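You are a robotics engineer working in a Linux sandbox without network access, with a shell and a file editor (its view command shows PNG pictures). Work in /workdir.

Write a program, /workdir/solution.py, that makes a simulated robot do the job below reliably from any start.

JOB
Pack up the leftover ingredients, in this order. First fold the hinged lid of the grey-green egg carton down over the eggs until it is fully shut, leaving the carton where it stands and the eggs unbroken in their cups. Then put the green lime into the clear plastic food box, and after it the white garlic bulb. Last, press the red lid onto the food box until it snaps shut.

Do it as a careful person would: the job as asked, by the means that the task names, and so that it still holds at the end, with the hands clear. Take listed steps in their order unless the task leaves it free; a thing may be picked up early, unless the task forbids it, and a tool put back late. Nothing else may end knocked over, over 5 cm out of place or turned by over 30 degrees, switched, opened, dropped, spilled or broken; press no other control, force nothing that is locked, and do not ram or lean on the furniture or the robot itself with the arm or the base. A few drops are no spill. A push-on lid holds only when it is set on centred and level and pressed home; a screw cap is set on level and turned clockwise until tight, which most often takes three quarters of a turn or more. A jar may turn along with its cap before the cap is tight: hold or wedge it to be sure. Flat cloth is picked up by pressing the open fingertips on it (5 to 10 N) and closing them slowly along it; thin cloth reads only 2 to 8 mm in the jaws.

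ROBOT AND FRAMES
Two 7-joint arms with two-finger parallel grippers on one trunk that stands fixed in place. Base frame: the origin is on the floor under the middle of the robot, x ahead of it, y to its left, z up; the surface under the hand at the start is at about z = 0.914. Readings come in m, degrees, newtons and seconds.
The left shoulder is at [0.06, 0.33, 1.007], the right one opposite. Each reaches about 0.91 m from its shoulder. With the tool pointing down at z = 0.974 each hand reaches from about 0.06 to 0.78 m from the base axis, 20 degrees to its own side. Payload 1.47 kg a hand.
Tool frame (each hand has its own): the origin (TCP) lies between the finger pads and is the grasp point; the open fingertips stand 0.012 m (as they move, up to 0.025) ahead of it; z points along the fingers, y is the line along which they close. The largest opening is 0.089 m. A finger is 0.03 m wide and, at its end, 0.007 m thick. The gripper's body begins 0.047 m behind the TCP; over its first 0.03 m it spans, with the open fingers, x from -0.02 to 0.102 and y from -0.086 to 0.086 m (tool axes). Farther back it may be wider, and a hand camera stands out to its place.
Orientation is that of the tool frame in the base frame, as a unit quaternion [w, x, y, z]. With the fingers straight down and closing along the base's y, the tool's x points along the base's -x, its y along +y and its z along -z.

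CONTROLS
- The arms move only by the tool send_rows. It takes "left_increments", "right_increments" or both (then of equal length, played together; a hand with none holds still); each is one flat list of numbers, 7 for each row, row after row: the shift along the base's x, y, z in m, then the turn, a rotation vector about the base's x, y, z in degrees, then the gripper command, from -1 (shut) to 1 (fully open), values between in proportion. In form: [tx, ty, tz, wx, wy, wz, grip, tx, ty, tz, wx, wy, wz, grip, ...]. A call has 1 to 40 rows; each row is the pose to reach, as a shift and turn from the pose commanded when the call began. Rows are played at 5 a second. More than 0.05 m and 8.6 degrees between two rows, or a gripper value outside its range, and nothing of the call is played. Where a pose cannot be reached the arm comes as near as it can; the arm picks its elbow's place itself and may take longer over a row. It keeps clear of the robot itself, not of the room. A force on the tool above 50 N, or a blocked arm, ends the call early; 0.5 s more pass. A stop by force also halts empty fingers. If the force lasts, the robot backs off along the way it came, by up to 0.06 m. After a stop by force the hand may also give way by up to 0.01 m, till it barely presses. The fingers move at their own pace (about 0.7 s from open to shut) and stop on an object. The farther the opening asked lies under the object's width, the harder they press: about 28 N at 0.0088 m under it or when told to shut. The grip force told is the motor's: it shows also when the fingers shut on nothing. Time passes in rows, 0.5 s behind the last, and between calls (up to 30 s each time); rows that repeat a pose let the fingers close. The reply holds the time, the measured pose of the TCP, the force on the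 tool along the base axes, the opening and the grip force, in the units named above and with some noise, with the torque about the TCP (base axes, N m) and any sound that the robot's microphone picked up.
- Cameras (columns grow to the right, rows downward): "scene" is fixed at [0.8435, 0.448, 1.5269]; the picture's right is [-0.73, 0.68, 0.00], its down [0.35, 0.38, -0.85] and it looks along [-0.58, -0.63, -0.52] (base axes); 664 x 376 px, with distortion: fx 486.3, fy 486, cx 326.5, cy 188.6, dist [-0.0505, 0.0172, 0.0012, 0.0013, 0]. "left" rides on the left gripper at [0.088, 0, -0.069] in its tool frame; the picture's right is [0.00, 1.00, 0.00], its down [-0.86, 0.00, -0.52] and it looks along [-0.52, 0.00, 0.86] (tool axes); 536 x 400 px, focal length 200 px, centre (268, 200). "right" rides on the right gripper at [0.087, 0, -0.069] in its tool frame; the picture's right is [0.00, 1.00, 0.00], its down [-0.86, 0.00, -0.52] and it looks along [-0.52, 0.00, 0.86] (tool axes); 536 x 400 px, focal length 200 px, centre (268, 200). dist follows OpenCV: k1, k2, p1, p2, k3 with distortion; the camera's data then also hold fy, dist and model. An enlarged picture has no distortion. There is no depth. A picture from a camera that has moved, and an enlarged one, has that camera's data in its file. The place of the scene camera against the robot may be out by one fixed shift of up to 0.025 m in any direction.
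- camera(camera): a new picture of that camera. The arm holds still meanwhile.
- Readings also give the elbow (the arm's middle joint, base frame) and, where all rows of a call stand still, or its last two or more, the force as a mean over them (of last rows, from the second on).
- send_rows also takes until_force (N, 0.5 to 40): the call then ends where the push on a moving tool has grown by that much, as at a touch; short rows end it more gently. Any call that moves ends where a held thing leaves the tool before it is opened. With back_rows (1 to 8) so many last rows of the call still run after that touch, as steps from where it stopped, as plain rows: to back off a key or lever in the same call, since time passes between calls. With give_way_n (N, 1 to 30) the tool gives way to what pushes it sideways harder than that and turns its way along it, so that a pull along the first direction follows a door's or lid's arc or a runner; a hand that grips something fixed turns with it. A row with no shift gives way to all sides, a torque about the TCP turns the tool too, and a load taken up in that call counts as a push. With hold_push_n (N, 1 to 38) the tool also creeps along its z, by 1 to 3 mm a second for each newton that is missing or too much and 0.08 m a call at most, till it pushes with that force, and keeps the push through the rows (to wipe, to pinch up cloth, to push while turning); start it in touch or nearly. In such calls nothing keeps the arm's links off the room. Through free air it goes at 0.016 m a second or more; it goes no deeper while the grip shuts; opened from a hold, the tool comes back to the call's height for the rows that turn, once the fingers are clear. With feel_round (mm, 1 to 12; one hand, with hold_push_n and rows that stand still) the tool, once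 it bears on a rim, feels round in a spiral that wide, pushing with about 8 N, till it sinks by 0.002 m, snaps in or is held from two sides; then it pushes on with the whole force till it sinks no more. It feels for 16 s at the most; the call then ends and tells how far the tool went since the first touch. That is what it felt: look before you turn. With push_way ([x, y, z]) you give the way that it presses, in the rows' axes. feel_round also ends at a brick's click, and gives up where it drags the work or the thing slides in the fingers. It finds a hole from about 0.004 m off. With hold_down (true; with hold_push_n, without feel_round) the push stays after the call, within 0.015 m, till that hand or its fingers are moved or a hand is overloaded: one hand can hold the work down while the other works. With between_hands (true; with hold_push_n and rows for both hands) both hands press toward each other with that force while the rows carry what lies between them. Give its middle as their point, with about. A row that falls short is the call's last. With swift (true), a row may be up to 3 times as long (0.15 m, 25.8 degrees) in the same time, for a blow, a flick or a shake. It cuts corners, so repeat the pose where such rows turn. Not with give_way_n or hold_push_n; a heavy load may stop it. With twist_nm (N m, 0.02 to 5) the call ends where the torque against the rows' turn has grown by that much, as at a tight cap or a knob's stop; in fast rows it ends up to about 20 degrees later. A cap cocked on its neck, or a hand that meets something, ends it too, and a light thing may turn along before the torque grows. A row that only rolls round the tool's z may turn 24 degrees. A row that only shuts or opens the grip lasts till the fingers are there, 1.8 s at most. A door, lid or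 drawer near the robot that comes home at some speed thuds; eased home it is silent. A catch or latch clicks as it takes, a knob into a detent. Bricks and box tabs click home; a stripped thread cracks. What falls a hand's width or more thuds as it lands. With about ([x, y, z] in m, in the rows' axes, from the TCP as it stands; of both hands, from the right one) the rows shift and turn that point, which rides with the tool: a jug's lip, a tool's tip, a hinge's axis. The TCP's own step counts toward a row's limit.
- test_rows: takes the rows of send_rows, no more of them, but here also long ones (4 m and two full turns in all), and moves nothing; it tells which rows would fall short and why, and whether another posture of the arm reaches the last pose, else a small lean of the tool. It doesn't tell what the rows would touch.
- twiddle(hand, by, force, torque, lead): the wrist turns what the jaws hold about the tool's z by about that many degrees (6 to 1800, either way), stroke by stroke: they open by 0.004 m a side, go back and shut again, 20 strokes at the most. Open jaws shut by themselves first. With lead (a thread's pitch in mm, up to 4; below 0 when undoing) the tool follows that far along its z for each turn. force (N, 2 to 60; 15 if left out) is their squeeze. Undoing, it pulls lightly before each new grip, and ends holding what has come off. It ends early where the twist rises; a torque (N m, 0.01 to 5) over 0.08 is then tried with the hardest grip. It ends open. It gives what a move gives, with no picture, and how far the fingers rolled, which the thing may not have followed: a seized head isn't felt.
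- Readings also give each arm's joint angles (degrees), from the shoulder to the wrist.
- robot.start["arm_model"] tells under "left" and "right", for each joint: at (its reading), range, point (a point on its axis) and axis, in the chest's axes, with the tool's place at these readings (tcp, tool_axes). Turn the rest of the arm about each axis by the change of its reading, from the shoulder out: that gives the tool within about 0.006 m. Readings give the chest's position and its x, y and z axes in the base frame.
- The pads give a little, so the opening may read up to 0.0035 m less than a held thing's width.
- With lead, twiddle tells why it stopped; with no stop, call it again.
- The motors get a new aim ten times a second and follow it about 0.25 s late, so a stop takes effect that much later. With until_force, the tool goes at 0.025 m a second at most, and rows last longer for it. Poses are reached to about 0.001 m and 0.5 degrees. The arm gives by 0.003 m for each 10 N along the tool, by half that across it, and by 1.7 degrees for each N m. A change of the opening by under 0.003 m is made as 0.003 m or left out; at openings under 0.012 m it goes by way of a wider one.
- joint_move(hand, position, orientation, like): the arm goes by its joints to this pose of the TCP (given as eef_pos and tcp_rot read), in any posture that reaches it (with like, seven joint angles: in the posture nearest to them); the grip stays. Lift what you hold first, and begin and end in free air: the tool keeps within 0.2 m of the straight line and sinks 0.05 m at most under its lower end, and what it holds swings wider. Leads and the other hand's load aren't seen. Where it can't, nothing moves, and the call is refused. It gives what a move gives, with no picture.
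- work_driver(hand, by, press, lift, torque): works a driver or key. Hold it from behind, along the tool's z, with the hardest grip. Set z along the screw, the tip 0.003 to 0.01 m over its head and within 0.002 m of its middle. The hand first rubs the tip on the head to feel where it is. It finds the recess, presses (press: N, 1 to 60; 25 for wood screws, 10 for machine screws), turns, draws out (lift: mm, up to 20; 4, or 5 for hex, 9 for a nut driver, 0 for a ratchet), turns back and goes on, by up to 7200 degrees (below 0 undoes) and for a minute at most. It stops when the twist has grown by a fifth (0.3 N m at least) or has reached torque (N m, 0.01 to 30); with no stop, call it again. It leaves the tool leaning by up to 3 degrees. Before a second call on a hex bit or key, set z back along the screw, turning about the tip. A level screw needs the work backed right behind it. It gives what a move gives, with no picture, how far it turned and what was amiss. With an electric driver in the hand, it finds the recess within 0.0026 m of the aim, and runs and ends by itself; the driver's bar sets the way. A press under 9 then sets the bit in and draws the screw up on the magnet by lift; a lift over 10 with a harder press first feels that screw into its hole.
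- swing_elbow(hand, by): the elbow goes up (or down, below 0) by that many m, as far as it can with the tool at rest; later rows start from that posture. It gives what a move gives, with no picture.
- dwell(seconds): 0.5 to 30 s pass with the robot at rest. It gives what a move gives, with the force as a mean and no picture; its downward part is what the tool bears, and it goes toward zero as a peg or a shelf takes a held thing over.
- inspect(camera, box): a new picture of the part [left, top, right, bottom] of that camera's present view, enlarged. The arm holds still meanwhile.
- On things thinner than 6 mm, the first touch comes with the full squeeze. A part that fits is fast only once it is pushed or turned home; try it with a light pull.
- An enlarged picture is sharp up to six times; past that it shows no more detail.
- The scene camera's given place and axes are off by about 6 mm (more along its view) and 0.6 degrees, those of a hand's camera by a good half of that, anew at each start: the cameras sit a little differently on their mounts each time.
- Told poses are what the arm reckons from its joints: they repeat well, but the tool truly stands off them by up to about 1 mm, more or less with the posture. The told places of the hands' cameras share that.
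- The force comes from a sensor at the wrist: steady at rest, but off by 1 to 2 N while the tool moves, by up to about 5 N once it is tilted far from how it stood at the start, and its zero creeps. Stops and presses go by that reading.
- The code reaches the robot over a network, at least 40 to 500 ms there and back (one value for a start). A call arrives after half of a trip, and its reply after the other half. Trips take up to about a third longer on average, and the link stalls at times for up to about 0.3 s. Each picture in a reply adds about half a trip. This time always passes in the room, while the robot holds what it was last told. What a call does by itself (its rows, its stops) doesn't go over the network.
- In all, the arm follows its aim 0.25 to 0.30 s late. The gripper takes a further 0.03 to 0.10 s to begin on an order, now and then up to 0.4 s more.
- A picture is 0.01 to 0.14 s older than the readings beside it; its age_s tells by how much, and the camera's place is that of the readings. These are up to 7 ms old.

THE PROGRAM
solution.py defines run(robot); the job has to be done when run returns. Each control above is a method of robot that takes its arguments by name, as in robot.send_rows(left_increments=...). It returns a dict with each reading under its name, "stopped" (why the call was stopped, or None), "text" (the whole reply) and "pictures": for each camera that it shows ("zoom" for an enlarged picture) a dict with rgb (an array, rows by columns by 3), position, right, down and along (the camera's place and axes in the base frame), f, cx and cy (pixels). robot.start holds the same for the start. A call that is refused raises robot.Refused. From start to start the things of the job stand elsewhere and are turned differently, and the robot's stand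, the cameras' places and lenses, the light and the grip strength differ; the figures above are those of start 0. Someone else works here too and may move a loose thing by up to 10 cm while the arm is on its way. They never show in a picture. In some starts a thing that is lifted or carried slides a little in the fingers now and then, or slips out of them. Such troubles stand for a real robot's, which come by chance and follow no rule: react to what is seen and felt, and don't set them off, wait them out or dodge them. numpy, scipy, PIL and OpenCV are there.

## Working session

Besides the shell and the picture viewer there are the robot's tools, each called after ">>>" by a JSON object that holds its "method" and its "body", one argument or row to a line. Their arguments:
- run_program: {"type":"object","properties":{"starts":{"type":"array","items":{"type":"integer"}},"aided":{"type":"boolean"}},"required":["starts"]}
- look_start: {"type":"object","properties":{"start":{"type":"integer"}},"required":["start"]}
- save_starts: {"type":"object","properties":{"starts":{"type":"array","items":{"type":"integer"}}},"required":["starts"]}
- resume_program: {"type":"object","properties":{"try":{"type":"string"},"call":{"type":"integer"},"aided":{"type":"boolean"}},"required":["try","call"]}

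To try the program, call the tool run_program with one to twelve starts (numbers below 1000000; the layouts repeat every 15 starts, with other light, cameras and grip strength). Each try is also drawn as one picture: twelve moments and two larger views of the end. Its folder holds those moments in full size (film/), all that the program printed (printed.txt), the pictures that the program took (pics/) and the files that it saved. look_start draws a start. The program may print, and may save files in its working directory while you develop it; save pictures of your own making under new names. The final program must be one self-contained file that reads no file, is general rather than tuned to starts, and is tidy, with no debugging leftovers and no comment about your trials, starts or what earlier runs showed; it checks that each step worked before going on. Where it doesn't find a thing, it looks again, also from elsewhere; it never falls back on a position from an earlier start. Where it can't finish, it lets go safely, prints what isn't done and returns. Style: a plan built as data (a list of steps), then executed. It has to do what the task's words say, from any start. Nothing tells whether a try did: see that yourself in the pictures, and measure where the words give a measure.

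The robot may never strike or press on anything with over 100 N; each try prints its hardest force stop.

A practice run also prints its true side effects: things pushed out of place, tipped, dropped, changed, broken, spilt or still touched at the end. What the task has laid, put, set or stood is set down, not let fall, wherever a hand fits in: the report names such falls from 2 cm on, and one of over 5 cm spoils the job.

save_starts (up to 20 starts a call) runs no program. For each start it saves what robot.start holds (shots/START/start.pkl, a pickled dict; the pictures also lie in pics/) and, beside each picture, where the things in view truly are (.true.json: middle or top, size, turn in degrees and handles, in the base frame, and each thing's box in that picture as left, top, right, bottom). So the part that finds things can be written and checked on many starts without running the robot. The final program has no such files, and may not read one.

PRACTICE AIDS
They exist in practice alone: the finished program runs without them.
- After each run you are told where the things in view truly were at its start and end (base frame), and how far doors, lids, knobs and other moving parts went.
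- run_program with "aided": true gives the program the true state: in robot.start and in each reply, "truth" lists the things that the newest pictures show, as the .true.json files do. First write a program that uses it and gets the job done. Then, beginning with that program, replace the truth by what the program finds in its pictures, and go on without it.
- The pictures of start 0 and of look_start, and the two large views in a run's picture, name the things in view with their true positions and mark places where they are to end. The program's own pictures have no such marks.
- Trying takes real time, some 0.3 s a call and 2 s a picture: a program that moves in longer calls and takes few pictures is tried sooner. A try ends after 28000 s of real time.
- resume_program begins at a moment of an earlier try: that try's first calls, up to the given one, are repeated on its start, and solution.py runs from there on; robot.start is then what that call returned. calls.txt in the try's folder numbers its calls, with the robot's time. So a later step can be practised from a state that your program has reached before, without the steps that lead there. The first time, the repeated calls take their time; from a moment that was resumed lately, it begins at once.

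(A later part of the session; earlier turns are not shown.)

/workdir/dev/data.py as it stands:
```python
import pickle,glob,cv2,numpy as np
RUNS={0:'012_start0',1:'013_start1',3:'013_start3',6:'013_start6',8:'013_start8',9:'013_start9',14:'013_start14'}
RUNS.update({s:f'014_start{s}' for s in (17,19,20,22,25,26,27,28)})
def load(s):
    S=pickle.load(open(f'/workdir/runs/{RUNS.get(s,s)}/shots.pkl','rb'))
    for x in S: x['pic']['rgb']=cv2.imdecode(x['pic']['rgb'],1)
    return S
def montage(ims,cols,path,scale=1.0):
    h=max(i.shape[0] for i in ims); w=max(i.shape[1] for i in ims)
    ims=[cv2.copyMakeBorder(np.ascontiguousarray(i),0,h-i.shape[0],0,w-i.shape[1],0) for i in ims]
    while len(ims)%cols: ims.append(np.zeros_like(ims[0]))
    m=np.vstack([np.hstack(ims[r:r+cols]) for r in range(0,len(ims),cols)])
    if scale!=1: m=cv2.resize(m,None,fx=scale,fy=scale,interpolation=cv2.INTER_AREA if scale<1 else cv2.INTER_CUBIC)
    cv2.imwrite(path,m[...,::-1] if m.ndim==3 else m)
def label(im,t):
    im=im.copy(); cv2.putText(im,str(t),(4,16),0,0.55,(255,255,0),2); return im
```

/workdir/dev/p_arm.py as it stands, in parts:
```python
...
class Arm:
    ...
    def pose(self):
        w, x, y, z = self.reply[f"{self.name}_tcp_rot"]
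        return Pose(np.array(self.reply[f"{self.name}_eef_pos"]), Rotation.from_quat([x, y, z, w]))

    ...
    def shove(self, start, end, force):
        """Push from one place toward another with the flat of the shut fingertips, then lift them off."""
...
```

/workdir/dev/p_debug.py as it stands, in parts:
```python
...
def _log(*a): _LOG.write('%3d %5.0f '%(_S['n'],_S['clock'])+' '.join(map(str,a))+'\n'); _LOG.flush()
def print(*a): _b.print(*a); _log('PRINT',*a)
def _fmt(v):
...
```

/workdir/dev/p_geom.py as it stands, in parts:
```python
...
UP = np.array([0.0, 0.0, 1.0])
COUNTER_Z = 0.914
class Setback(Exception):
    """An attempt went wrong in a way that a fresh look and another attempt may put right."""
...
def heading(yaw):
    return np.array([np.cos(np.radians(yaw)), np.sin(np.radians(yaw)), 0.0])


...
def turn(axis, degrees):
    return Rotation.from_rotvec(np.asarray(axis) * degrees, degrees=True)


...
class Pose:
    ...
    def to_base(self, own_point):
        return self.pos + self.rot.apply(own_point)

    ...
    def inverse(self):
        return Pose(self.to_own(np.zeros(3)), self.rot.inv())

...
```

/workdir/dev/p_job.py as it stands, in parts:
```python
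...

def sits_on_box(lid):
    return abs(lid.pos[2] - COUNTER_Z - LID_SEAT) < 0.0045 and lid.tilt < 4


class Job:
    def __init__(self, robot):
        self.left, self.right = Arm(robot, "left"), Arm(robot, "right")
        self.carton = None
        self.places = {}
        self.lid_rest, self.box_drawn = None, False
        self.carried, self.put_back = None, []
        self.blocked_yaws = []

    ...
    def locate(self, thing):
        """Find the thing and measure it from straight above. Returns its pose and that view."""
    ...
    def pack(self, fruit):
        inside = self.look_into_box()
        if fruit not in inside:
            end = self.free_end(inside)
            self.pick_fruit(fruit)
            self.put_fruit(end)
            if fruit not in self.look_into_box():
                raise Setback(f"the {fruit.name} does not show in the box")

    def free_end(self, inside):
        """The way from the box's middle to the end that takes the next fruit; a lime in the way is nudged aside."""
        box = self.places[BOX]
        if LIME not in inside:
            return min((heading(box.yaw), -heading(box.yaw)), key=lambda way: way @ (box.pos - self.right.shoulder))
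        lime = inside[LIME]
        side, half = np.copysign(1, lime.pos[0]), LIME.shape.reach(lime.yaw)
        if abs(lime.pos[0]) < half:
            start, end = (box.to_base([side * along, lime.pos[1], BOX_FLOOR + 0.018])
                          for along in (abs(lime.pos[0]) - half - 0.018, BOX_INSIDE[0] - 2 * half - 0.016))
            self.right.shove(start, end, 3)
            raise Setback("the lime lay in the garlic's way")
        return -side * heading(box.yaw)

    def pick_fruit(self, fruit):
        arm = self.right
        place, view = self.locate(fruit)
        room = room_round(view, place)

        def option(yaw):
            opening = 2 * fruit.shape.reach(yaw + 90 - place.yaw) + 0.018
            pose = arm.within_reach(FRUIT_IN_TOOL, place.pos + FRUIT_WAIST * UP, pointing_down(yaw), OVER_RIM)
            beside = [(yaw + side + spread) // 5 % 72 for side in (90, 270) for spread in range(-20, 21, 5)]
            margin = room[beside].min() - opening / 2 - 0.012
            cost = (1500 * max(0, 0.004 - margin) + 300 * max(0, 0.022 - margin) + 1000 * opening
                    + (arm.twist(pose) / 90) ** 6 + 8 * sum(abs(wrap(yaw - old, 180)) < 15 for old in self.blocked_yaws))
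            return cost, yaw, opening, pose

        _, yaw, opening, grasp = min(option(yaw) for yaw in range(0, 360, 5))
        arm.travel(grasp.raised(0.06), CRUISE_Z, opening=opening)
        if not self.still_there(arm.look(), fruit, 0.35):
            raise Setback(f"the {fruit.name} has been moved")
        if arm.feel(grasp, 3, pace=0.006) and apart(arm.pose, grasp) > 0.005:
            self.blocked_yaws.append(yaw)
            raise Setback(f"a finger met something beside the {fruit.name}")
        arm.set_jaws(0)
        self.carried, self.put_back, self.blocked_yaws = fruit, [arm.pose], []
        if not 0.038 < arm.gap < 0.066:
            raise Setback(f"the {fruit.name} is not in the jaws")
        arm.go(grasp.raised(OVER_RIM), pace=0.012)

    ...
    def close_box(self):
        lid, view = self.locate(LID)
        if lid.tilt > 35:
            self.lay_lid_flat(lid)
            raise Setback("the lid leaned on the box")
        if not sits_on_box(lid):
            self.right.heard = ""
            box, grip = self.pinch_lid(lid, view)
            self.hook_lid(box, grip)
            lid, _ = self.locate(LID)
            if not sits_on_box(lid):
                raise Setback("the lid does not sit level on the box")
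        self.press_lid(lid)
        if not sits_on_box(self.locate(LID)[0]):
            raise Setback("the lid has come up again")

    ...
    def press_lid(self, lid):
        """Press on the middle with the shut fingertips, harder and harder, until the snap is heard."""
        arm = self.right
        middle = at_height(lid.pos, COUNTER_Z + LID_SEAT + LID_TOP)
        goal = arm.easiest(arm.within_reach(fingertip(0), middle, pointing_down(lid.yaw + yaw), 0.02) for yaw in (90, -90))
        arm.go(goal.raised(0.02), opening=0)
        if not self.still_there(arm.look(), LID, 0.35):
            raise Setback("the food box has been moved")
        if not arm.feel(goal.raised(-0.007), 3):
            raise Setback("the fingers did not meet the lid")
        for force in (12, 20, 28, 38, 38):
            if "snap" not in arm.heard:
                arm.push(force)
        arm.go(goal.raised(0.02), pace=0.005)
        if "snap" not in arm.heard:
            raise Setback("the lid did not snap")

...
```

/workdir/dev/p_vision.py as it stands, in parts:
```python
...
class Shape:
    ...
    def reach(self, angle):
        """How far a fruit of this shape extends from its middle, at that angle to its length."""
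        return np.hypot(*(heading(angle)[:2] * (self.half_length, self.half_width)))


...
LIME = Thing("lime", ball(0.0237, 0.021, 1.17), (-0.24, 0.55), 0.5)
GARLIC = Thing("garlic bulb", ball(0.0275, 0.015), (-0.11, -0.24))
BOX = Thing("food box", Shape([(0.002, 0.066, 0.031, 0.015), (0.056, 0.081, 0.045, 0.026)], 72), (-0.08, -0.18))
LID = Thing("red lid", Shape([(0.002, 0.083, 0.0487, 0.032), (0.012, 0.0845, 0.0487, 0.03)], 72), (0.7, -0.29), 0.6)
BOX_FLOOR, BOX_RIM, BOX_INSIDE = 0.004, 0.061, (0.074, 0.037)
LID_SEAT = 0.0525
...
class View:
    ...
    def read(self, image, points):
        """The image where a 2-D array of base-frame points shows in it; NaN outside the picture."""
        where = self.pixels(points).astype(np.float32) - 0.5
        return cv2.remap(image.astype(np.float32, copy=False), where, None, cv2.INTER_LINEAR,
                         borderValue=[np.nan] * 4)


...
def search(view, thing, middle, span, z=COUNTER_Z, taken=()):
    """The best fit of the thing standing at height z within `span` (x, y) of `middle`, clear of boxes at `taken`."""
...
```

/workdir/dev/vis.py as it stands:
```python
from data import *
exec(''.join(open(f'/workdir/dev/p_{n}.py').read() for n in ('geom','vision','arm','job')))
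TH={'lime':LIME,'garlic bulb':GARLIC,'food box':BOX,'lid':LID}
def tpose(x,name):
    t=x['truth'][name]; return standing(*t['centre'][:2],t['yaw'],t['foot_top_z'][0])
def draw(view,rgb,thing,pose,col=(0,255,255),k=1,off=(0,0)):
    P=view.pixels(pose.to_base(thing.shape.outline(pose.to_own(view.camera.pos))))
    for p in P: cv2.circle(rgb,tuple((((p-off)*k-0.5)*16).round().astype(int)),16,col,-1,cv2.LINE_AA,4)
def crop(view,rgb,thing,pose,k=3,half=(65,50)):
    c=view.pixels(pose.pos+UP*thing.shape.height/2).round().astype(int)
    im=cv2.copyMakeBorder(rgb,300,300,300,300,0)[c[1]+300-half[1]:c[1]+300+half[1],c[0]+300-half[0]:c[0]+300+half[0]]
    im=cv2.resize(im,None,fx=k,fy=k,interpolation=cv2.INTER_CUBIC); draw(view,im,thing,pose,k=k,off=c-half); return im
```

>>> {"method": "run_program", "body": {
  "starts": [200,201,202,203,204,205,206,207,208,209,210,213]
}}

```text
start 200: the program ran to its end; ended at 222 s after 113 calls; force stops 0; side effects: none; picture: runs/024_start200/film.png
truly, at the start (base frame, m): egg box lid middle [0.543, 0.18, 1.007], turned to 75.0 degrees (shut 0.0, open 150.0); lime middle [0.579, -0.311, 0.937], turned -87.0 degrees; food box middle [0.61, -0.065, 0.944], turned -84.0 degrees; garlic bulb middle [0.398, -0.222, 0.94], turned 97.0 degrees; egg middle [0.455, 0.18, 0.947], turned 180.0 degrees; egg middle [0.455, 0.23, 0.947], turned 180.0 degrees; egg middle [0.505, 0.18, 0.947], turned 180.0 degrees; egg box middle [0.48, 0.18, 0.931], turned -90.0 degrees; egg middle [0.505, 0.23, 0.947], turned 180.0 degrees; lid middle [0.37, -0.064, 0.922], turned -90.0 degrees
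truly, at the end (base frame, m): egg box lid middle [0.48, 0.18, 0.973], turned to -0.0 degrees (shut 0.0, open 150.0); food box middle [0.615, -0.069, 0.944], turned -84.0 degrees; lid middle [0.615, -0.069, 0.973], turned -84.0 degrees; egg box middle [0.48, 0.18, 0.931], turned -90.0 degrees; burner cap middle [0.87, -0.198, 0.929], turned -90.0 degrees; oval serving platter middle [0.932, 0.114, 0.996], turned -97.0 degrees; big wooden board middle [0.958, 0.099, 0.96], turned -90.0 degrees
truly, parts that move: egg box lid turns from 0 (shut) to 150 (open) degrees: 75 at the start, -0 to 75 on the way, -0 at the end
put the garlic bulb into the food box: the fruit did not get to the bottom of the box
All done.

start 201: the program ran to its end; ended at 193 s after 96 calls; force stops 0; side effects: none; picture: runs/024_start201/film.png
truly, at the start (base frame, m): egg box lid middle [0.593, 0.13, 1.007], turned to 75.0 degrees (shut 0.0, open 150.0); lime middle [0.538, -0.449, 0.937], turned -105.0 degrees; food box middle [0.61, -0.205, 0.944], turned -133.0 degrees; garlic bulb middle [0.714, -0.377, 0.94], turned 63.0 degrees; lid middle [0.42, -0.185, 0.922], turned -90.0 degrees
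truly, at the end (base frame, m): egg box lid middle [0.53, 0.13, 0.973], turned to -0.0 degrees (shut 0.0, open 150.0); food box middle [0.613, -0.209, 0.944], turned -133.0 degrees; lid middle [0.613, -0.209, 0.973], turned 47.0 degrees; egg box middle [0.53, 0.13, 0.931], turned -90.0 degrees; burner cap middle [0.92, -0.248, 0.929], turned -90.0 degrees
truly, parts that move: egg box lid turns from 0 (shut) to 150 (open) degrees: 75 at the start, -0 to 75 on the way, -0 at the end
All done.

start 202: the program ran to its end; ended at 173 s after 95 calls; force stops 0; side effects: none; picture: runs/024_start202/film.png
truly, at the start (base frame, m): egg box lid middle [0.543, 0.23, 1.007], turned to 75.0 degrees (shut 0.0, open 150.0); lime middle [0.404, -0.388, 0.937], turned -118.0 degrees; food box middle [0.62, -0.135, 0.944], turned 29.0 degrees; garlic bulb middle [0.551, -0.341, 0.94], turned -153.0 degrees; lid middle [0.37, -0.196, 0.922], turned -90.0 degrees; egg middle [0.455, 0.23, 0.947], turned 180.0 degrees; egg middle [0.505, 0.23, 0.947], turned 180.0 degrees; egg box middle [0.48, 0.23, 0.931], turned -90.0 degrees; egg middle [0.455, 0.281, 0.947], turned 180.0 degrees; egg middle [0.505, 0.281, 0.947], turned 180.0 degrees
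truly, at the end (base frame, m): egg box lid middle [0.48, 0.23, 0.973], turned to -0.0 degrees (shut 0.0, open 150.0); food box middle [0.619, -0.129, 0.944], turned 29.0 degrees; lid middle [0.619, -0.129, 0.973], turned -151.0 degrees; burner cap middle [0.87, -0.148, 0.929], turned -90.0 degrees; egg box middle [0.48, 0.23, 0.931], turned -90.0 degrees; oval serving platter middle [0.932, 0.164, 0.996], turned -97.0 degrees; wok side grate middle [1.008, -0.147, 0.927], turned -90.0 degrees
truly, parts that move: egg box lid turns from 0 (shut) to 150 (open) degrees: 75 at the start, -0 to 75 on the way, -0 at the end
All done.

start 203: the program ran to its end; ended at 194 s after 111 calls; force stops 0; side effects: none; picture: runs/024_start203/film.png
truly, at the start (base frame, m): egg box lid middle [0.543, 0.23, 1.007], turned to 75.0 degrees (shut 0.0, open 150.0); lime middle [0.665, -0.019, 0.937], turned 66.0 degrees; food box middle [0.523, 0.036, 0.944], turned 82.0 degrees; garlic bulb middle [0.51, -0.151, 0.94], turned -15.0 degrees; lid middle [0.37, 0.0, 0.922], turned -90.0 degrees; egg middle [0.455, 0.23, 0.947], turned 180.0 degrees; egg middle [0.455, 0.28, 0.947], turned 180.0 degrees; egg middle [0.505, 0.23, 0.947], turned 180.0 degrees; egg box middle [0.48, 0.23, 0.931], turned -90.0 degrees; egg middle [0.505, 0.28, 0.947], turned 180.0 degrees
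truly, at the end (base frame, m): egg box lid middle [0.48, 0.23, 0.973], turned to -0.0 degrees (shut 0.0, open 150.0); food box middle [0.525, 0.032, 0.944], turned 80.0 degrees; lid middle [0.525, 0.032, 0.973], turned -100.0 degrees; egg box middle [0.48, 0.23, 0.931], turned -90.0 degrees
truly, parts that move: egg box lid turns from 0 (shut) to 150 (open) degrees: 75 at the start, -0 to 75 on the way, -0 at the end
put the garlic bulb into the food box: the fruit did not get to the bottom of the box
All done.

start 204: the program ran to its end; ended at 204 s after 95 calls; force stops 0; side effects: none; picture: runs/024_start204/film.png
truly, at the start (base frame, m): egg box lid middle [0.493, 0.13, 1.007], turned to 75.0 degrees (shut 0.0, open 150.0); lime middle [0.489, -0.462, 0.937], turned -105.0 degrees; food box middle [0.388, -0.051, 0.944], turned 1.0 degrees; garlic bulb middle [0.497, -0.146, 0.94], turned -84.0 degrees; egg middle [0.405, 0.13, 0.947], turned 180.0 degrees; egg middle [0.455, 0.13, 0.947], turned 180.0 degrees; egg middle [0.405, 0.18, 0.947], turned 180.0 degrees; egg middle [0.455, 0.18, 0.947], turned 180.0 degrees; egg box middle [0.43, 0.13, 0.931], turned -90.0 degrees; lid middle [0.239, -0.15, 0.922], turned -90.0 degrees
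truly, at the end (base frame, m): egg box lid middle [0.43, 0.13, 0.973], turned to -0.0 degrees (shut 0.0, open 150.0); food box middle [0.385, -0.045, 0.944], turned 1.0 degrees; lid middle [0.385, -0.045, 0.973], turned -179.0 degrees; egg box middle [0.43, 0.13, 0.931], turned -90.0 degrees
truly, parts that move: egg box lid turns from 0 (shut) to 150 (open) degrees: 75 at the start, -0 to 75 on the way, -0 at the end
All done.

start 205: the program ran to its end; ended at 167 s after 94 calls; force stops 0; side effects: none; picture: runs/024_start205/film.png
truly, at the start (base frame, m): egg box lid middle [0.543, 0.23, 1.007], turned to 75.0 degrees (shut 0.0, open 150.0); lime middle [0.45, -0.232, 0.937], turned 35.0 degrees; food box middle [0.6, -0.102, 0.944], turned 168.0 degrees; garlic bulb middle [0.658, -0.304, 0.94], turned -35.0 degrees; egg middle [0.455, 0.23, 0.947], turned 180.0 degrees; egg middle [0.505, 0.23, 0.947], turned 180.0 degrees; egg middle [0.455, 0.28, 0.947], turned 180.0 degrees; egg box middle [0.48, 0.23, 0.931], turned -90.0 degrees; egg middle [0.505, 0.28, 0.947], turned 180.0 degrees; lid middle [0.315, -0.05, 0.922], turned -90.0 degrees
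truly, at the end (base frame, m): egg box lid middle [0.48, 0.23, 0.973], turned to -0.0 degrees (shut 0.0, open 150.0); food box middle [0.604, -0.099, 0.944], turned 168.0 degrees; lid middle [0.604, -0.099, 0.973], turned 168.0 degrees; burner cap middle [0.87, -0.148, 0.929], turned -90.0 degrees; egg box middle [0.48, 0.23, 0.931], turned -90.0 degrees; wok side grate middle [1.007, -0.147, 0.927], turned -90.0 degrees
truly, parts that move: egg box lid turns from 0 (shut) to 150 (open) degrees: 75 at the start, -0 to 75 on the way, -0 at the end
All done.

start 206: the program ran to its end; ended at 182 s after 94 calls; force stops 0; side effects: none; picture: runs/024_start206/film.png
truly, at the start (base frame, m): egg box lid middle [0.493, 0.23, 1.007], turned to 75.0 degrees (shut 0.0, open 150.0); lime middle [0.564, -0.374, 0.937], turned 148.0 degrees; food box middle [0.548, -0.133, 0.944], turned 156.0 degrees; garlic bulb middle [0.546, -0.277, 0.94], turned -11.0 degrees; egg middle [0.405, 0.23, 0.947], turned 180.0 degrees; egg middle [0.455, 0.23, 0.947], turned 180.0 degrees; lid middle [0.32, -0.152, 0.922], turned -90.0 degrees; egg box middle [0.43, 0.23, 0.931], turned -90.0 degrees; egg middle [0.405, 0.281, 0.947], turned 180.0 degrees; egg middle [0.455, 0.281, 0.947], turned 180.0 degrees
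truly, at the end (base frame, m): egg box lid middle [0.43, 0.23, 0.973], turned to -0.0 degrees (shut 0.0, open 150.0); food box middle [0.545, -0.127, 0.944], turned 156.0 degrees; lid middle [0.545, -0.127, 0.973], turned 156.0 degrees; burner cap middle [0.82, -0.148, 0.929], turned -90.0 degrees; egg box middle [0.43, 0.23, 0.931], turned -90.0 degrees
truly, parts that move: egg box lid turns from 0 (shut) to 150 (open) degrees: 75 at the start, -0 to 75 on the way, -0 at the end
All done.

start 207: the program ran to its end; ended at 191 s after 95 calls; force stops 0; side effects: none; picture: runs/024_start207/film.png
truly, at the start (base frame, m): egg box lid middle [0.593, 0.18, 1.007], turned to 75.0 degrees (shut 0.0, open 150.0); lime middle [0.659, -0.251, 0.937], turned -20.0 degrees; food box middle [0.594, -0.068, 0.944], turned -19.0 degrees; garlic bulb middle [0.683, -0.39, 0.94], turned 25.0 degrees; lid middle [0.42, -0.225, 0.922], turned -90.0 degrees; egg middle [0.505, 0.18, 0.947], turned 180.0 degrees; egg middle [0.505, 0.23, 0.947], turned 180.0 degrees; egg middle [0.555, 0.18, 0.947], turned 180.0 degrees; egg box middle [0.53, 0.18, 0.931], turned -90.0 degrees; egg middle [0.555, 0.23, 0.947], turned 180.0 degrees
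truly, at the end (base frame, m): egg box lid middle [0.53, 0.18, 0.973], turned to -0.0 degrees (shut 0.0, open 150.0); food box middle [0.589, -0.061, 0.944], turned -19.0 degrees; lid middle [0.589, -0.061, 0.973], turned 161.0 degrees; egg box middle [0.53, 0.18, 0.931], turned -90.0 degrees; burner cap middle [0.92, -0.198, 0.929], turned -90.0 degrees
truly, parts that move: egg box lid turns from 0 (shut) to 150 (open) degrees: 75 at the start, -0 to 75 on the way, -0 at the end
All done.

start 208: the program ran to its end; ended at 232 s after 107 calls; force stops 0; side effects: none; picture: runs/024_start208/film.png
truly, at the start (base frame, m): egg box lid middle [0.543, 0.13, 1.007], turned to 75.0 degrees (shut 0.0, open 150.0); lime middle [0.608, -0.281, 0.937], turned 97.0 degrees; food box middle [0.527, -0.141, 0.944], turned -115.0 degrees; garlic bulb middle [0.63, -0.455, 0.94], turned 118.0 degrees; lid middle [0.37, -0.293, 0.922], turned -90.0 degrees; egg middle [0.455, 0.18, 0.947], turned 180.0 degrees; egg middle [0.505, 0.18, 0.947], turned 180.0 degrees
truly, at the end (base frame, m): egg box lid middle [0.48, 0.13, 0.973], turned to -0.0 degrees (shut 0.0, open 150.0); food box middle [0.524, -0.14, 0.944], turned -115.0 degrees; lid middle [0.524, -0.14, 0.973], turned -115.0 degrees; egg box middle [0.48, 0.13, 0.931], turned -90.0 degrees
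truly, parts that move: egg box lid turns from 0 (shut) to 150 (open) degrees: 75 at the start, -0 to 75 on the way, -0 at the end
press the red lid onto the food box: the lid did not slip over the rim
press the red lid onto the food box: the lid's rim is not in the jaws
All done.

start 209: the program ran to its end; ended at 198 s after 95 calls; force stops 0; side effects: none; picture: runs/024_start209/film.png
truly, at the start (base frame, m): egg box lid middle [0.543, 0.13, 1.007], turned to 75.0 degrees (shut 0.0, open 150.0); lime middle [0.457, -0.408, 0.937], turned -89.0 degrees; food box middle [0.621, -0.287, 0.944], turned -69.0 degrees; garlic bulb middle [0.551, -0.469, 0.94], turned -121.0 degrees; lid middle [0.37, -0.315, 0.922], turned -90.0 degrees; egg middle [0.455, 0.13, 0.947], turned 180.0 degrees; egg middle [0.455, 0.18, 0.947], turned 180.0 degrees; egg middle [0.505, 0.13, 0.947], turned 180.0 degrees; egg box middle [0.48, 0.13, 0.931], turned -90.0 degrees; egg middle [0.505, 0.18, 0.947], turned 180.0 degrees
truly, at the end (base frame, m): egg box lid middle [0.48, 0.13, 0.973], turned to -0.0 degrees (shut 0.0, open 150.0); lime middle [0.603, -0.237, 0.941], turned 14.0 degrees; food box middle [0.621, -0.28, 0.944], turned -69.0 degrees; lid middle [0.621, -0.28, 0.973], turned 111.0 degrees; burner cap middle [0.87, -0.248, 0.929], turned -90.0 degrees; egg box middle [0.48, 0.13, 0.931], turned -90.0 degrees; wok side grate middle [1.007, -0.247, 0.927], turned -90.0 degrees
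truly, parts that move: egg box lid turns from 0 (shut) to 150 (open) degrees: 75 at the start, -0 to 75 on the way, -0 at the end
All done.

start 210: the program ran to its end; ended at 185 s after 93 calls; force stops 0; side effects: none; picture: runs/024_start210/film.png
truly, at the start (base frame, m): egg box lid middle [0.493, 0.13, 1.007], turned to 75.0 degrees (shut 0.0, open 150.0); lime middle [0.513, -0.328, 0.937], turned 107.0 degrees; food box middle [0.541, -0.059, 0.944], turned -68.0 degrees; garlic bulb middle [0.594, -0.337, 0.94], turned 65.0 degrees; lid middle [0.32, -0.09, 0.922], turned -90.0 degrees; egg middle [0.405, 0.13, 0.947], turned 180.0 degrees; egg middle [0.405, 0.18, 0.947], turned 180.0 degrees; egg middle [0.455, 0.13, 0.947], turned 180.0 degrees; egg box middle [0.43, 0.13, 0.931], turned -90.0 degrees; egg middle [0.455, 0.18, 0.947], turned 180.0 degrees
truly, at the end (base frame, m): egg box lid middle [0.43, 0.13, 0.973], turned to -0.0 degrees (shut 0.0, open 150.0); food box middle [0.546, -0.055, 0.944], turned -67.0 degrees; lid middle [0.546, -0.055, 0.973], turned 113.0 degrees; egg box middle [0.43, 0.13, 0.931], turned -90.0 degrees; oval serving platter middle [0.882, 0.064, 0.996], turned -97.0 degrees; big wooden board middle [0.908, 0.049, 0.96], turned -90.0 degrees
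truly, parts that move: egg box lid turns from 0 (shut) to 150 (open) degrees: 75 at the start, -0 to 75 on the way, -0 at the end
All done.

start 213: the program ran to its end; ended at 185 s after 95 calls; force stops 0; side effects: none; picture: runs/024_start213/film.png
truly, at the start (base frame, m): egg box lid middle [0.593, 0.13, 1.007], turned to 75.0 degrees (shut 0.0, open 150.0); lime middle [0.635, -0.381, 0.937], turned -85.0 degrees; food box middle [0.629, -0.1, 0.944], turned -177.0 degrees; garlic bulb middle [0.667, -0.485, 0.94], turned -143.0 degrees; egg middle [0.505, 0.13, 0.947], turned 180.0 degrees; egg middle [0.505, 0.18, 0.947], turned 180.0 degrees; egg middle [0.555, 0.13, 0.947], turned 180.0 degrees; egg box middle [0.53, 0.13, 0.931], turned -90.0 degrees; egg middle [0.555, 0.18, 0.947], turned 180.0 degrees; lid middle [0.42, -0.092, 0.922], turned -90.0 degrees
truly, at the end (base frame, m): egg box lid middle [0.53, 0.13, 0.973], turned to -0.0 degrees (shut 0.0, open 150.0); food box middle [0.632, -0.094, 0.944], turned -177.0 degrees; lid middle [0.632, -0.094, 0.973], turned -177.0 degrees; egg box middle [0.53, 0.13, 0.931], turned -90.0 degrees; burner cap middle [0.92, -0.248, 0.929], turned -90.0 degrees; oval serving platter middle [0.982, 0.064, 0.996], turned -97.0 degrees; big wooden board middle [1.008, 0.049, 0.96], turned -90.0 degrees
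truly, parts that move: egg box lid turns from 0 (shut) to 150 (open) degrees: 75 at the start, -0 to 75 on the way, -0 at the end
All done.
```

```bash
cd /workdir; for s in 200 203; do echo == $s; grep -nE "feel|PRINT|set_jaws|still_there|contents|left the" runs/024_start$s/log.txt | sed -n '6,30p' | cut -c1-170; done; echo == 208; grep -E "feel|PRINT|set_jaws|still_there|grip|left the|recognise (red|food)|calibrate" runs/024_start208/log.txt | tail -32 | cut -c1-190
```

```text
== 200
32: 35    70 still_there food box 0.54 (0.6120 -0.0657 0.9140 y99.8 t0.0) was (0.6094 -0.0662 0.9140 y95.8 t0.0) -> True
33: 36    74 feel left 0.0011 at (0.6129 -0.1006 0.9599 y5.6 t10.1) -> False
34: 37    76 feel left 0.0115 at (0.6135 -0.1002 0.9549 y5.6 t10.0) -> True
35: 38    78 set_jaws 0.052 gap 0.0527 at (0.6134 -0.1001 0.9549 y5.6 t10.0) -> None
38: 42    82 contents  -> {lime:(-0.0291 0.0060 0.0040 y-82.1 t0.0)}
41: 44    84 contents  -> {lime:(-0.0291 0.0061 0.0040 y-87.2 t0.0)}
45: 48    92 still_there garlic bulb 0.87 (0.3978 -0.2236 0.9140 y142.6 t0.0) was (0.3977 -0.2236 0.9140 y142.6 t0.0) -> True
46: 49    95 feel left 0.0008 at (0.3983 -0.2231 0.9474 y55.0 t0.1) -> False
47: 50    97 set_jaws 0.000 gap 0.0544 at (0.3979 -0.2239 0.9478 y55.0 t0.1) -> None
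49: 53   103 still_there food box 0.52 (0.6123 -0.0714 0.9140 y91.6 t0.0) was (0.6098 -0.0714 0.9140 y95.8 t0.0) -> True
50: 54   106 feel left 0.0112 at (0.6078 -0.0430 0.9706 y5.6 t10.0) -> True
51: 54   106 PRINT put the garlic bulb into the food box: the fruit did not get to the bottom of the box
52: 56   114 feel left 0.0005 at (0.3978 -0.2244 0.9626 y55.2 t0.3) -> False
53: 57   118 feel left 0.0064 at (0.3982 -0.2237 0.9492 y55.2 t0.2) -> True
54: 58   120 set_jaws 0.068 gap 0.0677 at (0.3982 -0.2237 0.9492 y55.2 t0.2) -> None
57: 61   125 contents  -> {lime:(-0.0321 0.0057 0.0040 y-86.9 t0.0)}
61: 65   132 still_there garlic bulb 0.86 (0.3982 -0.2237 0.9140 y45.1 t0.0) was (0.3979 -0.2233 0.9140 y45.1 t0.0) -> True
62: 66   135 feel left 0.0002 at (0.3980 -0.2233 0.9478 y55.1 t0.1) -> False
63: 67   137 set_jaws 0.000 gap 0.0544 at (0.3980 -0.2235 0.9478 y55.1 t0.5) -> None
65: 70   142 still_there food box 0.51 (0.6123 -0.0715 0.9140 y91.5 t0.0) was (0.6101 -0.0717 0.9140 y95.8 t0.0) -> True
66: 71   146 feel left 0.0009 at (0.6068 -0.0434 0.9602 y5.4 t10.0) -> False
67: 72   149 feel left 0.0106 at (0.6072 -0.0432 0.9540 y5.9 t10.0) -> True
68: 73   150 set_jaws 0.062 gap 0.0619 at (0.6071 -0.0432 0.9539 y5.9 t10.0) -> None
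71: 77   155 contents  -> {lime:(-0.0465 -0.0014 0.0040 y-80.6 t0.0), garlic bulb:(0.0320 0.0020 0.0040 y0.0 t0.0)}
78: 85   166 still_there red lid 0.89 (0.3694 -0.0655 0.9140 y89.5 t0.0) was (0.3695 -0.0650 0.9140 y89.8 t0.0) -> True
== 203
32: 35    63 still_there food box 0.53 (0.5256 0.0346 0.9140 y86.3 t0.0) was (0.5229 0.0355 0.9140 y82.1 t0.0) -> True
33: 36    67 feel left 0.0010 at (0.5189 0.0055 0.9585 y-7.8 t9.8) -> False
34: 37    69 feel left 0.0104 at (0.5186 0.0055 0.9538 y-7.8 t9.8) -> True
35: 38    70 set_jaws 0.059 gap 0.0589 at (0.5185 0.0057 0.9538 y-7.8 t9.8) -> None
38: 42    75 contents  -> {lime:(-0.0294 0.0069 0.0040 y-23.4 t0.0)}
41: 44    76 contents  -> {lime:(-0.0293 0.0068 0.0040 y-23.3 t0.0)}
45: 48    80 still_there garlic bulb 0.49 (0.5096 -0.1513 0.9140 y0.1 t0.0) was (0.5097 -0.1522 0.9140 y0.1 t0.0) -> True
46: 49    83 feel left 0.0007 at (0.5095 -0.1518 0.9471 y20.3 t0.3) -> False
47: 50    84 set_jaws 0.000 gap 0.0572 at (0.5097 -0.1518 0.9476 y20.3 t0.3) -> None
49: 53    89 still_there food box 0.53 (0.5256 0.0316 0.9140 y78.3 t0.0) was (0.5221 0.0317 0.9140 y81.9 t0.0) -> True
50: 54    92 feel left 0.0212 at (0.5266 0.0579 0.9806 y-8.2 t10.2) -> True
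51: 54    92 PRINT put the garlic bulb into the food box: the fruit did not get to the bottom of the box
52: 56    99 feel left 0.0006 at (0.5095 -0.1512 0.9625 y20.0 t0.5) -> False
53: 57   103 feel left 0.0053 at (0.5101 -0.1519 0.9479 y20.5 t0.2) -> True
54: 58   104 set_jaws 0.071 gap 0.0707 at (0.5101 -0.1520 0.9479 y20.5 t0.2) -> None
57: 61   108 contents  -> {lime:(-0.0311 0.0082 0.0040 y-28.2 t0.0)}
61: 65   116 still_there garlic bulb 0.49 (0.5098 -0.1523 0.9140 y0.1 t0.0) was (0.5092 -0.1524 0.9140 y0.1 t0.0) -> True
62: 66   119 feel left 0.0007 at (0.5090 -0.1520 0.9481 y19.8 t0.3) -> False
63: 67   121 set_jaws 0.000 gap 0.0572 at (0.5090 -0.1520 0.9483 y19.8 t0.3) -> None
65: 70   126 still_there food box 0.53 (0.5256 0.0316 0.9140 y78.0 t0.0) was (0.5220 0.0315 0.9140 y81.9 t0.0) -> True
66: 71   129 feel left 0.0008 at (0.5260 0.0585 0.9587 y-8.2 t10.1) -> False
67: 72   131 feel left 0.0113 at (0.5259 0.0583 0.9547 y-8.2 t10.1) -> True
68: 73   132 set_jaws 0.065 gap 0.0651 at (0.5258 0.0584 0.9545 y-8.2 t10.1) -> None
71: 77   136 contents  -> {lime:(-0.0434 0.0011 0.0040 y-37.5 t0.0), garlic bulb:(0.0320 0.0020 0.0040 y0.0 t0.0)}
78: 84   146 still_there red lid 0.91 (0.3696 0.0006 0.9140 y90.3 t0.0) was (0.3698 -0.0001 0.9140 y90.3 t0.0) -> True
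== 208
 54   122 still_there food box 0.48 (0.5282 -0.1449 0.9140 y61.3 t0.0) was (0.5260 -0.1439 0.9140 y65.3 t0.0) -> True
 55   126 feel left 0.0007 at (0.5379 -0.1186 0.9588 y-24.8 t10.0) -> False
 56   129 feel left 0.0055 at (0.5378 -0.1186 0.9489 y-24.8 t10.0) -> True
 57   131 set_jaws 0.064 gap 0.0639 at (0.5377 -0.1188 0.9488 y-24.8 t10.0) -> None
 61   136 recognise food box -> 0.93 (0.5280 -0.1400 0.9140 y65.2 t0.0)
 63   140 recognise red lid -> 0.99 (0.3699 -0.2927 0.9140 y89.7 t0.0)
 66   145 recognise food box -> 0.94 (0.5282 -0.1400 0.9140 y65.2 t0.0)
 66   145 choose_grip  -> [(0.5282 -0.1400 0.9140 y65.2 t0.0) (0.0000 -0.0423 0.0381 y-0.0 t0.0)]
 68   151 still_there red lid 0.86 (0.3702 -0.2919 0.9140 y89.6 t0.0) was (0.3699 -0.2927 0.9140 y89.7 t0.0) -> True
 69   153 feel left 0.0005 at (0.4126 -0.2930 0.9579 y89.8 t0.2) -> False
 70   156 feel left 0.0024 at (0.4123 -0.2927 0.9515 y89.4 t0.3) -> True
 71   158 set_jaws 0.000 gap 0.0121 at (0.4116 -0.2926 0.9521 y89.4 t0.3) -> None
 73   161 grip_shown 0.80 d [ 0.4484 -0.8049 -1.1697] rot [-1.   0.1 -0.2] -> (0.0000 -0.0423 0.0381 y-0.0 t0.0)
 75   165 grip_shown 0.72 d [ 0.1628  0.7062 -2.1127] rot [-0.6  0.6 -0.3] -> (0.0000 -0.0423 0.0381 y-0.0 t0.0)
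 75   165 still_there food box 0.25 (0.5332 -0.1428 0.9140 y69.5 t0.0) was (0.5282 -0.1400 0.9140 y65.2 t0.0) -> True
 78   172 feel left 0.0004 at (0.5753 -0.1619 1.0066 y64.9 t20.2) -> False
 79   175     ! right [0.5647, -0.1561, 1.0093] [27.2, 13.9, -10.7, 92.2, 5.3, 77.3, -50.1] 1.2788 ['stopped in row 10 (right hand): the held thing left the tool; the commanded pose is now t
 79   175 PRINT press the red lid onto the food box: the lid did not slip over the rim
 82   181 recognise red lid -> 0.85 (0.5250 -0.1387 0.9707 y64.6 t6.9)
 85   184 recognise red lid -> 0.98 (0.5250 -0.1391 0.9706 y64.4 t6.8)
 85   184 choose_grip  -> [(0.5282 -0.1400 0.9140 y65.2 t0.0) (0.0000 0.0423 0.0381 y-0.0 t0.0)]
 87   190 still_there red lid 0.89 (0.5247 -0.1387 0.9707 y64.6 t6.8) was (0.5250 -0.1391 0.9706 y64.4 t6.8) -> True
 88   192 feel left 0.0010 at (0.4922 -0.1245 1.0196 y64.4 t6.8) -> False
 89   196 feel left 0.0024 at (0.4905 -0.1235 1.0128 y64.3 t6.7) -> True
 90   197 set_jaws 0.000 gap 0.0000 at (0.4905 -0.1235 1.0127 y64.4 t6.8) -> None
 90   197 PRINT press the red lid onto the food box: the lid's rim is not in the jaws
 93   202 recognise red lid -> 0.98 (0.5250 -0.1400 0.9704 y64.6 t3.8)
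 96   206 recognise red lid -> 0.98 (0.5248 -0.1397 0.9702 y64.5 t3.4)
 98   208 still_there red lid 0.76 (0.5254 -0.1396 0.9702 y65.0 t3.4) was (0.5248 -0.1397 0.9702 y64.5 t3.4) -> True
 99   214 feel left 0.0116 at (0.5249 -0.1396 1.0079 y-25.4 t0.1) -> True
107   231 recognise red lid -> 0.98 (0.5241 -0.1399 0.9649 y64.2 t0.1)
107   231 PRINT All done.
```

```bash
cd /workdir/dev; cat > t21.py <<'E'
from vis import *
import glob,re
for d in sorted(glob.glob('../runs/01[56]*')+glob.glob('../runs/02[234]*')):
    L=open(d+'/log.txt').read().split('\n'); lime=None; g=None
    for i,l in enumerate(L):
        m=re.search(r'set_jaws 0.000 gap (\S+)',l)
        if m and g is None and float(m[1])>0.03: g=float(m[1])
        m=re.search(r'contents  -> \{lime:\((\S+) (\S+) \S+ y(\S+) t0.0\)\}',l)
        if m: lime=[float(x) for x in m.groups()]
        m=re.search(r'feel left (\S+) at .* t(9|1\d)\.\d\) -> (\w+)',l)
        if m and lime:
            after=[re.search(r'lime:\((\S+)',x)[1] for x in L[i:] if 'contents' in x and 'lime' in x][:1]
            print(d[8:],'gap %.3f pos %.3f %.3f edge %.4f'%(g,abs(lime[0]),lime[1],abs(lime[0])-LIME.shape.reach(lime[2])),m[1],m[3],after); break
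E
python3 t21.py | sort -k8 | awk '{print $1,$3,$5,$6,$8,$9,$10,$11}'
```

```text
023_start89 0.046 0.025 -0.001 0.0012 0.0154 True ['0.0288']
024_start203 0.051 0.029 0.007 0.0022 0.0212 True ['-0.0311']
022_start70 0.043 0.028 -0.005 0.0038 0.0009 False ['0.0481']
024_start205 0.045 0.028 -0.004 0.0044 0.0013 False ['0.0473']
016_start33 0.044 0.029 0.005 0.0047 0.0005 False ['-0.0471']
016_start32 0.044 0.029 0.004 0.0048 0.0004 False ['-0.0465']
022_start72 0.044 0.029 -0.006 0.0048 0.0006 False ['0.0475']
016_start44 0.046 0.030 0.000 0.0049 0.0012 False ['0.0450']
016_start35 0.045 0.029 0.006 0.0049 0.0014 False ['-0.0466']
024_start202 0.044 0.029 0.007 0.0051 0.0005 False ['-0.0415']
024_start201 0.045 0.029 0.006 0.0052 0.0004 False ['-0.0468']
022_start66 0.046 0.029 0.007 0.0053 0.0004 False ['-0.0472']
024_start200 0.044 0.029 0.006 0.0054 0.0112 True ['-0.0321']
015_start22 0.045 0.029 0.006 0.0055 0.0157 True ['-0.0318']
022_start62 0.044 0.029 0.007 0.0056 0.0011 False ['-0.0467']
024_start209 0.046 0.030 -0.003 0.0057 0.0001 False ['0.0465']
016_start36 0.044 0.030 0.006 0.0057 0.0004 False ['-0.0463']
016_start42 0.043 0.029 -0.004 0.0057 0.0007 False ['-0.0395']
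022_start74 0.046 0.031 0.000 0.0063 0.0007 False ['0.0435']
022_start65 0.044 0.030 0.007 0.0066 0.0007 False ['-0.0469']
024_start210 0.046 0.031 0.001 0.0067 0.0003 False ['-0.0460']
016_start34 0.044 0.031 -0.005 0.0076 0.0006 False ['-0.0446']
015_start19 0.045 0.032 0.004 0.0078 0.0001 False ['0.0472']
023_start77 0.044 0.032 0.003 0.0083 0.0002 False ['-0.0468']
024_start206 0.044 0.033 0.004 0.0091 0.0007 False ['0.0465']
024_start207 0.042 0.034 -0.007 0.0099 0.0008 False ['0.0457']
022_start68 0.050 0.036 0.002 0.0100 0.0001 False ['-0.0392']
016_start31 0.044 0.034 -0.003 0.0103 0.0011 False ['-0.0430']
024_start208 0.043 0.034 0.000 0.0104 0.0007 False ['-0.0449']
015_start8 0.051 0.037 0.002 0.0106 0.0009 False ['-0.0420']
023_start121 0.044 0.034 -0.002 0.0107 0.0010 False ['-0.0419']
023_start106 0.045 0.035 -0.001 0.0111 0.0005 False ['-0.0426']
023_start76 0.045 0.036 -0.003 0.0116 0.0004 False ['-0.0394']
023_start91 0.044 0.035 -0.004 0.0116 0.0006 False ['-0.0415']
022_start61 0.044 0.036 -0.002 0.0119 0.0011 False ['-0.0415']
022_start60 0.046 0.037 -0.002 0.0136 0.0005 False ['-0.0422']
015_start28 0.044 0.037 -0.000 0.0137 0.0006 False ['-0.0429']
024_start213 0.045 0.037 -0.000 0.0138 0.0012 False ['-0.0439']
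016_start40 0.043 0.038 0.000 0.0139 0.0009 False ['0.0426']
022_start73 0.044 0.038 0.001 0.0141 0.0007 False ['-0.0427']
016_start41 0.045 0.038 -0.001 0.0141 0.0011 False ['0.0403']
024_start204 0.044 0.038 -0.001 0.0146 0.0011 False ['-0.0413']
022_start63 0.046 0.038 -0.001 0.0147 0.0007 False ['-0.0442']
016_start39 0.043 0.039 -0.000 0.0154 0.0006 False ['-0.0411']
022_start69 0.045 0.039 0.000 0.0155 0.0004 False ['-0.0428']
```

```bash
cd /workdir/dev; cat > t22.py <<'E'
import glob,re,collections,numpy as np
for d in sorted(glob.glob('../runs/01[56]*')+glob.glob('../runs/02[1234]*')):
    s=int(d.split('start')[1]); picks=[]; L=open(d+'/log.txt').read()
    out=[]
    for n in ('lime','garlic bulb','red lid','food box'):
        m=re.search(r'still_there %s .* was \((\S+) (\S+)'%n,L); out.append((float(m[1]),float(m[2])) if m else (0,0))
    globals().setdefault('R',collections.defaultdict(list))[s%15].append((s,np.array(out)))
for k in sorted(R):
    med=np.median([x for _,x in R[k]],axis=0)
    print(k,len(R[k]),[(s,np.linalg.norm(x-med,axis=1).round(3).tolist()) for s,x in R[k] if np.linalg.norm(x-med,axis=1).max()>0.008])
E
python3 t22.py; grep -l "has been moved" ../runs/0{15,16,21,22,23,24}*/printed.txt
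```

```text
0 4 [(30, [0.607, 0.683, 0.332, 0.544])]
1 7 []
2 4 []
3 4 []
4 3 []
5 4 []
6 4 []
7 3 []
8 4 []
9 4 []
10 4 []
11 3 []
12 3 []
13 3 []
14 4 []
../runs/021_start30/printed.txt
../runs/022_start68/printed.txt
```

```bash
cd /workdir/dev; python3 - <<'E'
s=open('p_job.py').read()
old=s[s.index("    def free_end(self, inside):"):s.index("    def pick_fruit")]
new='''    def clear_end(self, lime):
        """The way from the box's middle to the end that takes the next fruit; a lime in the way is nudged aside."""
        box = self.places[BOX]
        if lime is None:
            return min((heading(box.yaw), -heading(box.yaw)), key=lambda way: way @ (box.pos - self.right.shoulder))
        side, half = np.copysign(1, lime.pos[0]), LIME.shape.reach(lime.yaw)
        if abs(lime.pos[0]) < half + 0.0075:
            start, end = (box.to_base([side * along, lime.pos[1], BOX_FLOOR + 0.018])
                          for along in (abs(lime.pos[0]) - half - 0.018, BOX_INSIDE[0] - 2 * half - 0.014))
            self.right.shove(start, end, 3)
            self.locate(BOX)
        return -side * heading(box.yaw)

'''
s=s.replace(old,new).replace("end = self.free_end(inside)","end = self.clear_end(inside.get(LIME))")
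s=s.replace('''def sits_on_box(lid):
    return abs(lid.pos[2] - COUNTER_Z - LID_SEAT) < 0.0045 and lid.tilt < 4
''','''def sits_on_box(lid, proud=0.0045):
    return -0.0045 < lid.pos[2] - COUNTER_Z - LID_SEAT < proud and lid.tilt < 4
''')
s=s.replace('''        if not sits_on_box(lid):
            self.right.heard = ""''','''        if not sits_on_box(lid) or (self.pressed_in_vain and not sits_on_box(lid, proud=0.002)):
            self.right.heard, self.pressed_in_vain = "", False''')
s=s.replace('''        if "snap" not in arm.heard:
            raise Setback("the lid did not snap")''','''        self.pressed_in_vain = "snap" not in arm.heard
        if self.pressed_in_vain:
            raise Setback("the lid did not snap")''')
s=s.replace("self.lid_rest, self.box_drawn = None, False","self.lid_rest, self.box_drawn, self.pressed_in_vain = None, False, False")
open('p_job.py','w').write(s)
E
cat > p_moved.py <<'E'

# ---- dev: pretend that things were moved after they were measured
_M={'rng':None,'done':set()}
def _shift(job):
    if _M['rng'] is None:
        st=job.right.robot.start; _M['rng']=np.random.default_rng(int(abs(st['right_eef_pos'][0]*1e4+st['left_eef_pos'][1]*1e7+st['pictures']['left']['rgb'].sum()))+SEED)
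    r=_M['rng']; return r.uniform(0.02,0.1)*heading(r.uniform(0,360)), turn(UP,r.choice([0,0,r.uniform(-20,20)]))
def _moved(job,pose,tag):
    d,R=_shift(job); new=Pose(pose.pos+d,R*pose.rot); _log('MOVED',tag,_fmt(pose),'believed',_fmt(new)); return new
def _once(tag):
    if tag in _M['done'] or tag not in MOVES: return False
    _M['done'].add(tag); return True
_fc=Job.find_carton
def _find_carton(self):
    c,a=_fc(self)
    if _once('carton'): c=self.carton=_moved(self,c,'carton')
    return c,a
Job.find_carton=_find_carton
_loc=Job.locate
def _locate(self,thing):
    p,v=_loc(self,thing)
    if thing in (LIME,GARLIC) and _once(thing.name):
        n=self.places[thing]=_moved(self,p,thing.name); v.camera=n@p.inverse()@v.camera; p=n
    return p,v
Job.locate=_locate
_pf=Job.put_fruit
def _put(self,end):
    if _once('box-'+self.carried.name): self.places[BOX]=_moved(self,self.places[BOX],'box')
    return _pf(self,end)
Job.put_fruit=_put
_pl=Job.pinch_lid
def _pinch(self,lid,view):
    if _once('lid'):
        n=self.places[LID]=_moved(self,lid,'lid'); view.camera=n@lid.inverse()@view.camera; lid=n
    return _pl(self,lid,view)
Job.pinch_lid=_pinch
_hl=Job.hook_lid
def _hook(self,box,grip):
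    if _once('box-lid'): box=self.places[BOX]=_moved(self,box,'box')
    return _hl(self,box,grip)
Job.hook_lid=_hook
_pr=Job.press_lid
def _press(self,lid):
    if _once('press'): lid=self.places[LID]=_moved(self,lid,'press')
    return _pr(self,lid)
Job.press_lid=_press
E
cat > build.sh <<'E'
#!/bin/bash
cd /workdir/dev; cat p_geom.py p_vision.py p_arm.py p_job.py > ../solution.py
[ -n "$1" ] && cat p_debug.py >> ../solution.py
[ "$1" = fault ] && { echo "SEED=$2; FAULTS=$3" >> ../solution.py; cat p_fault.py >> ../solution.py; }
[ "$1" = moved ] && { echo "SEED=$2; MOVES=$3" >> ../solution.py; cat p_moved.py >> ../solution.py; }
python3 -c "import ast;ast.parse(open('/workdir/solution.py').read())" && wc -l ../solution.py
E
./build.sh moved 1 "['carton','lime','garlic bulb','box-lime','box-garlic bulb','lid','box-lid','press']"
```

```text
1064 ../solution.py
```

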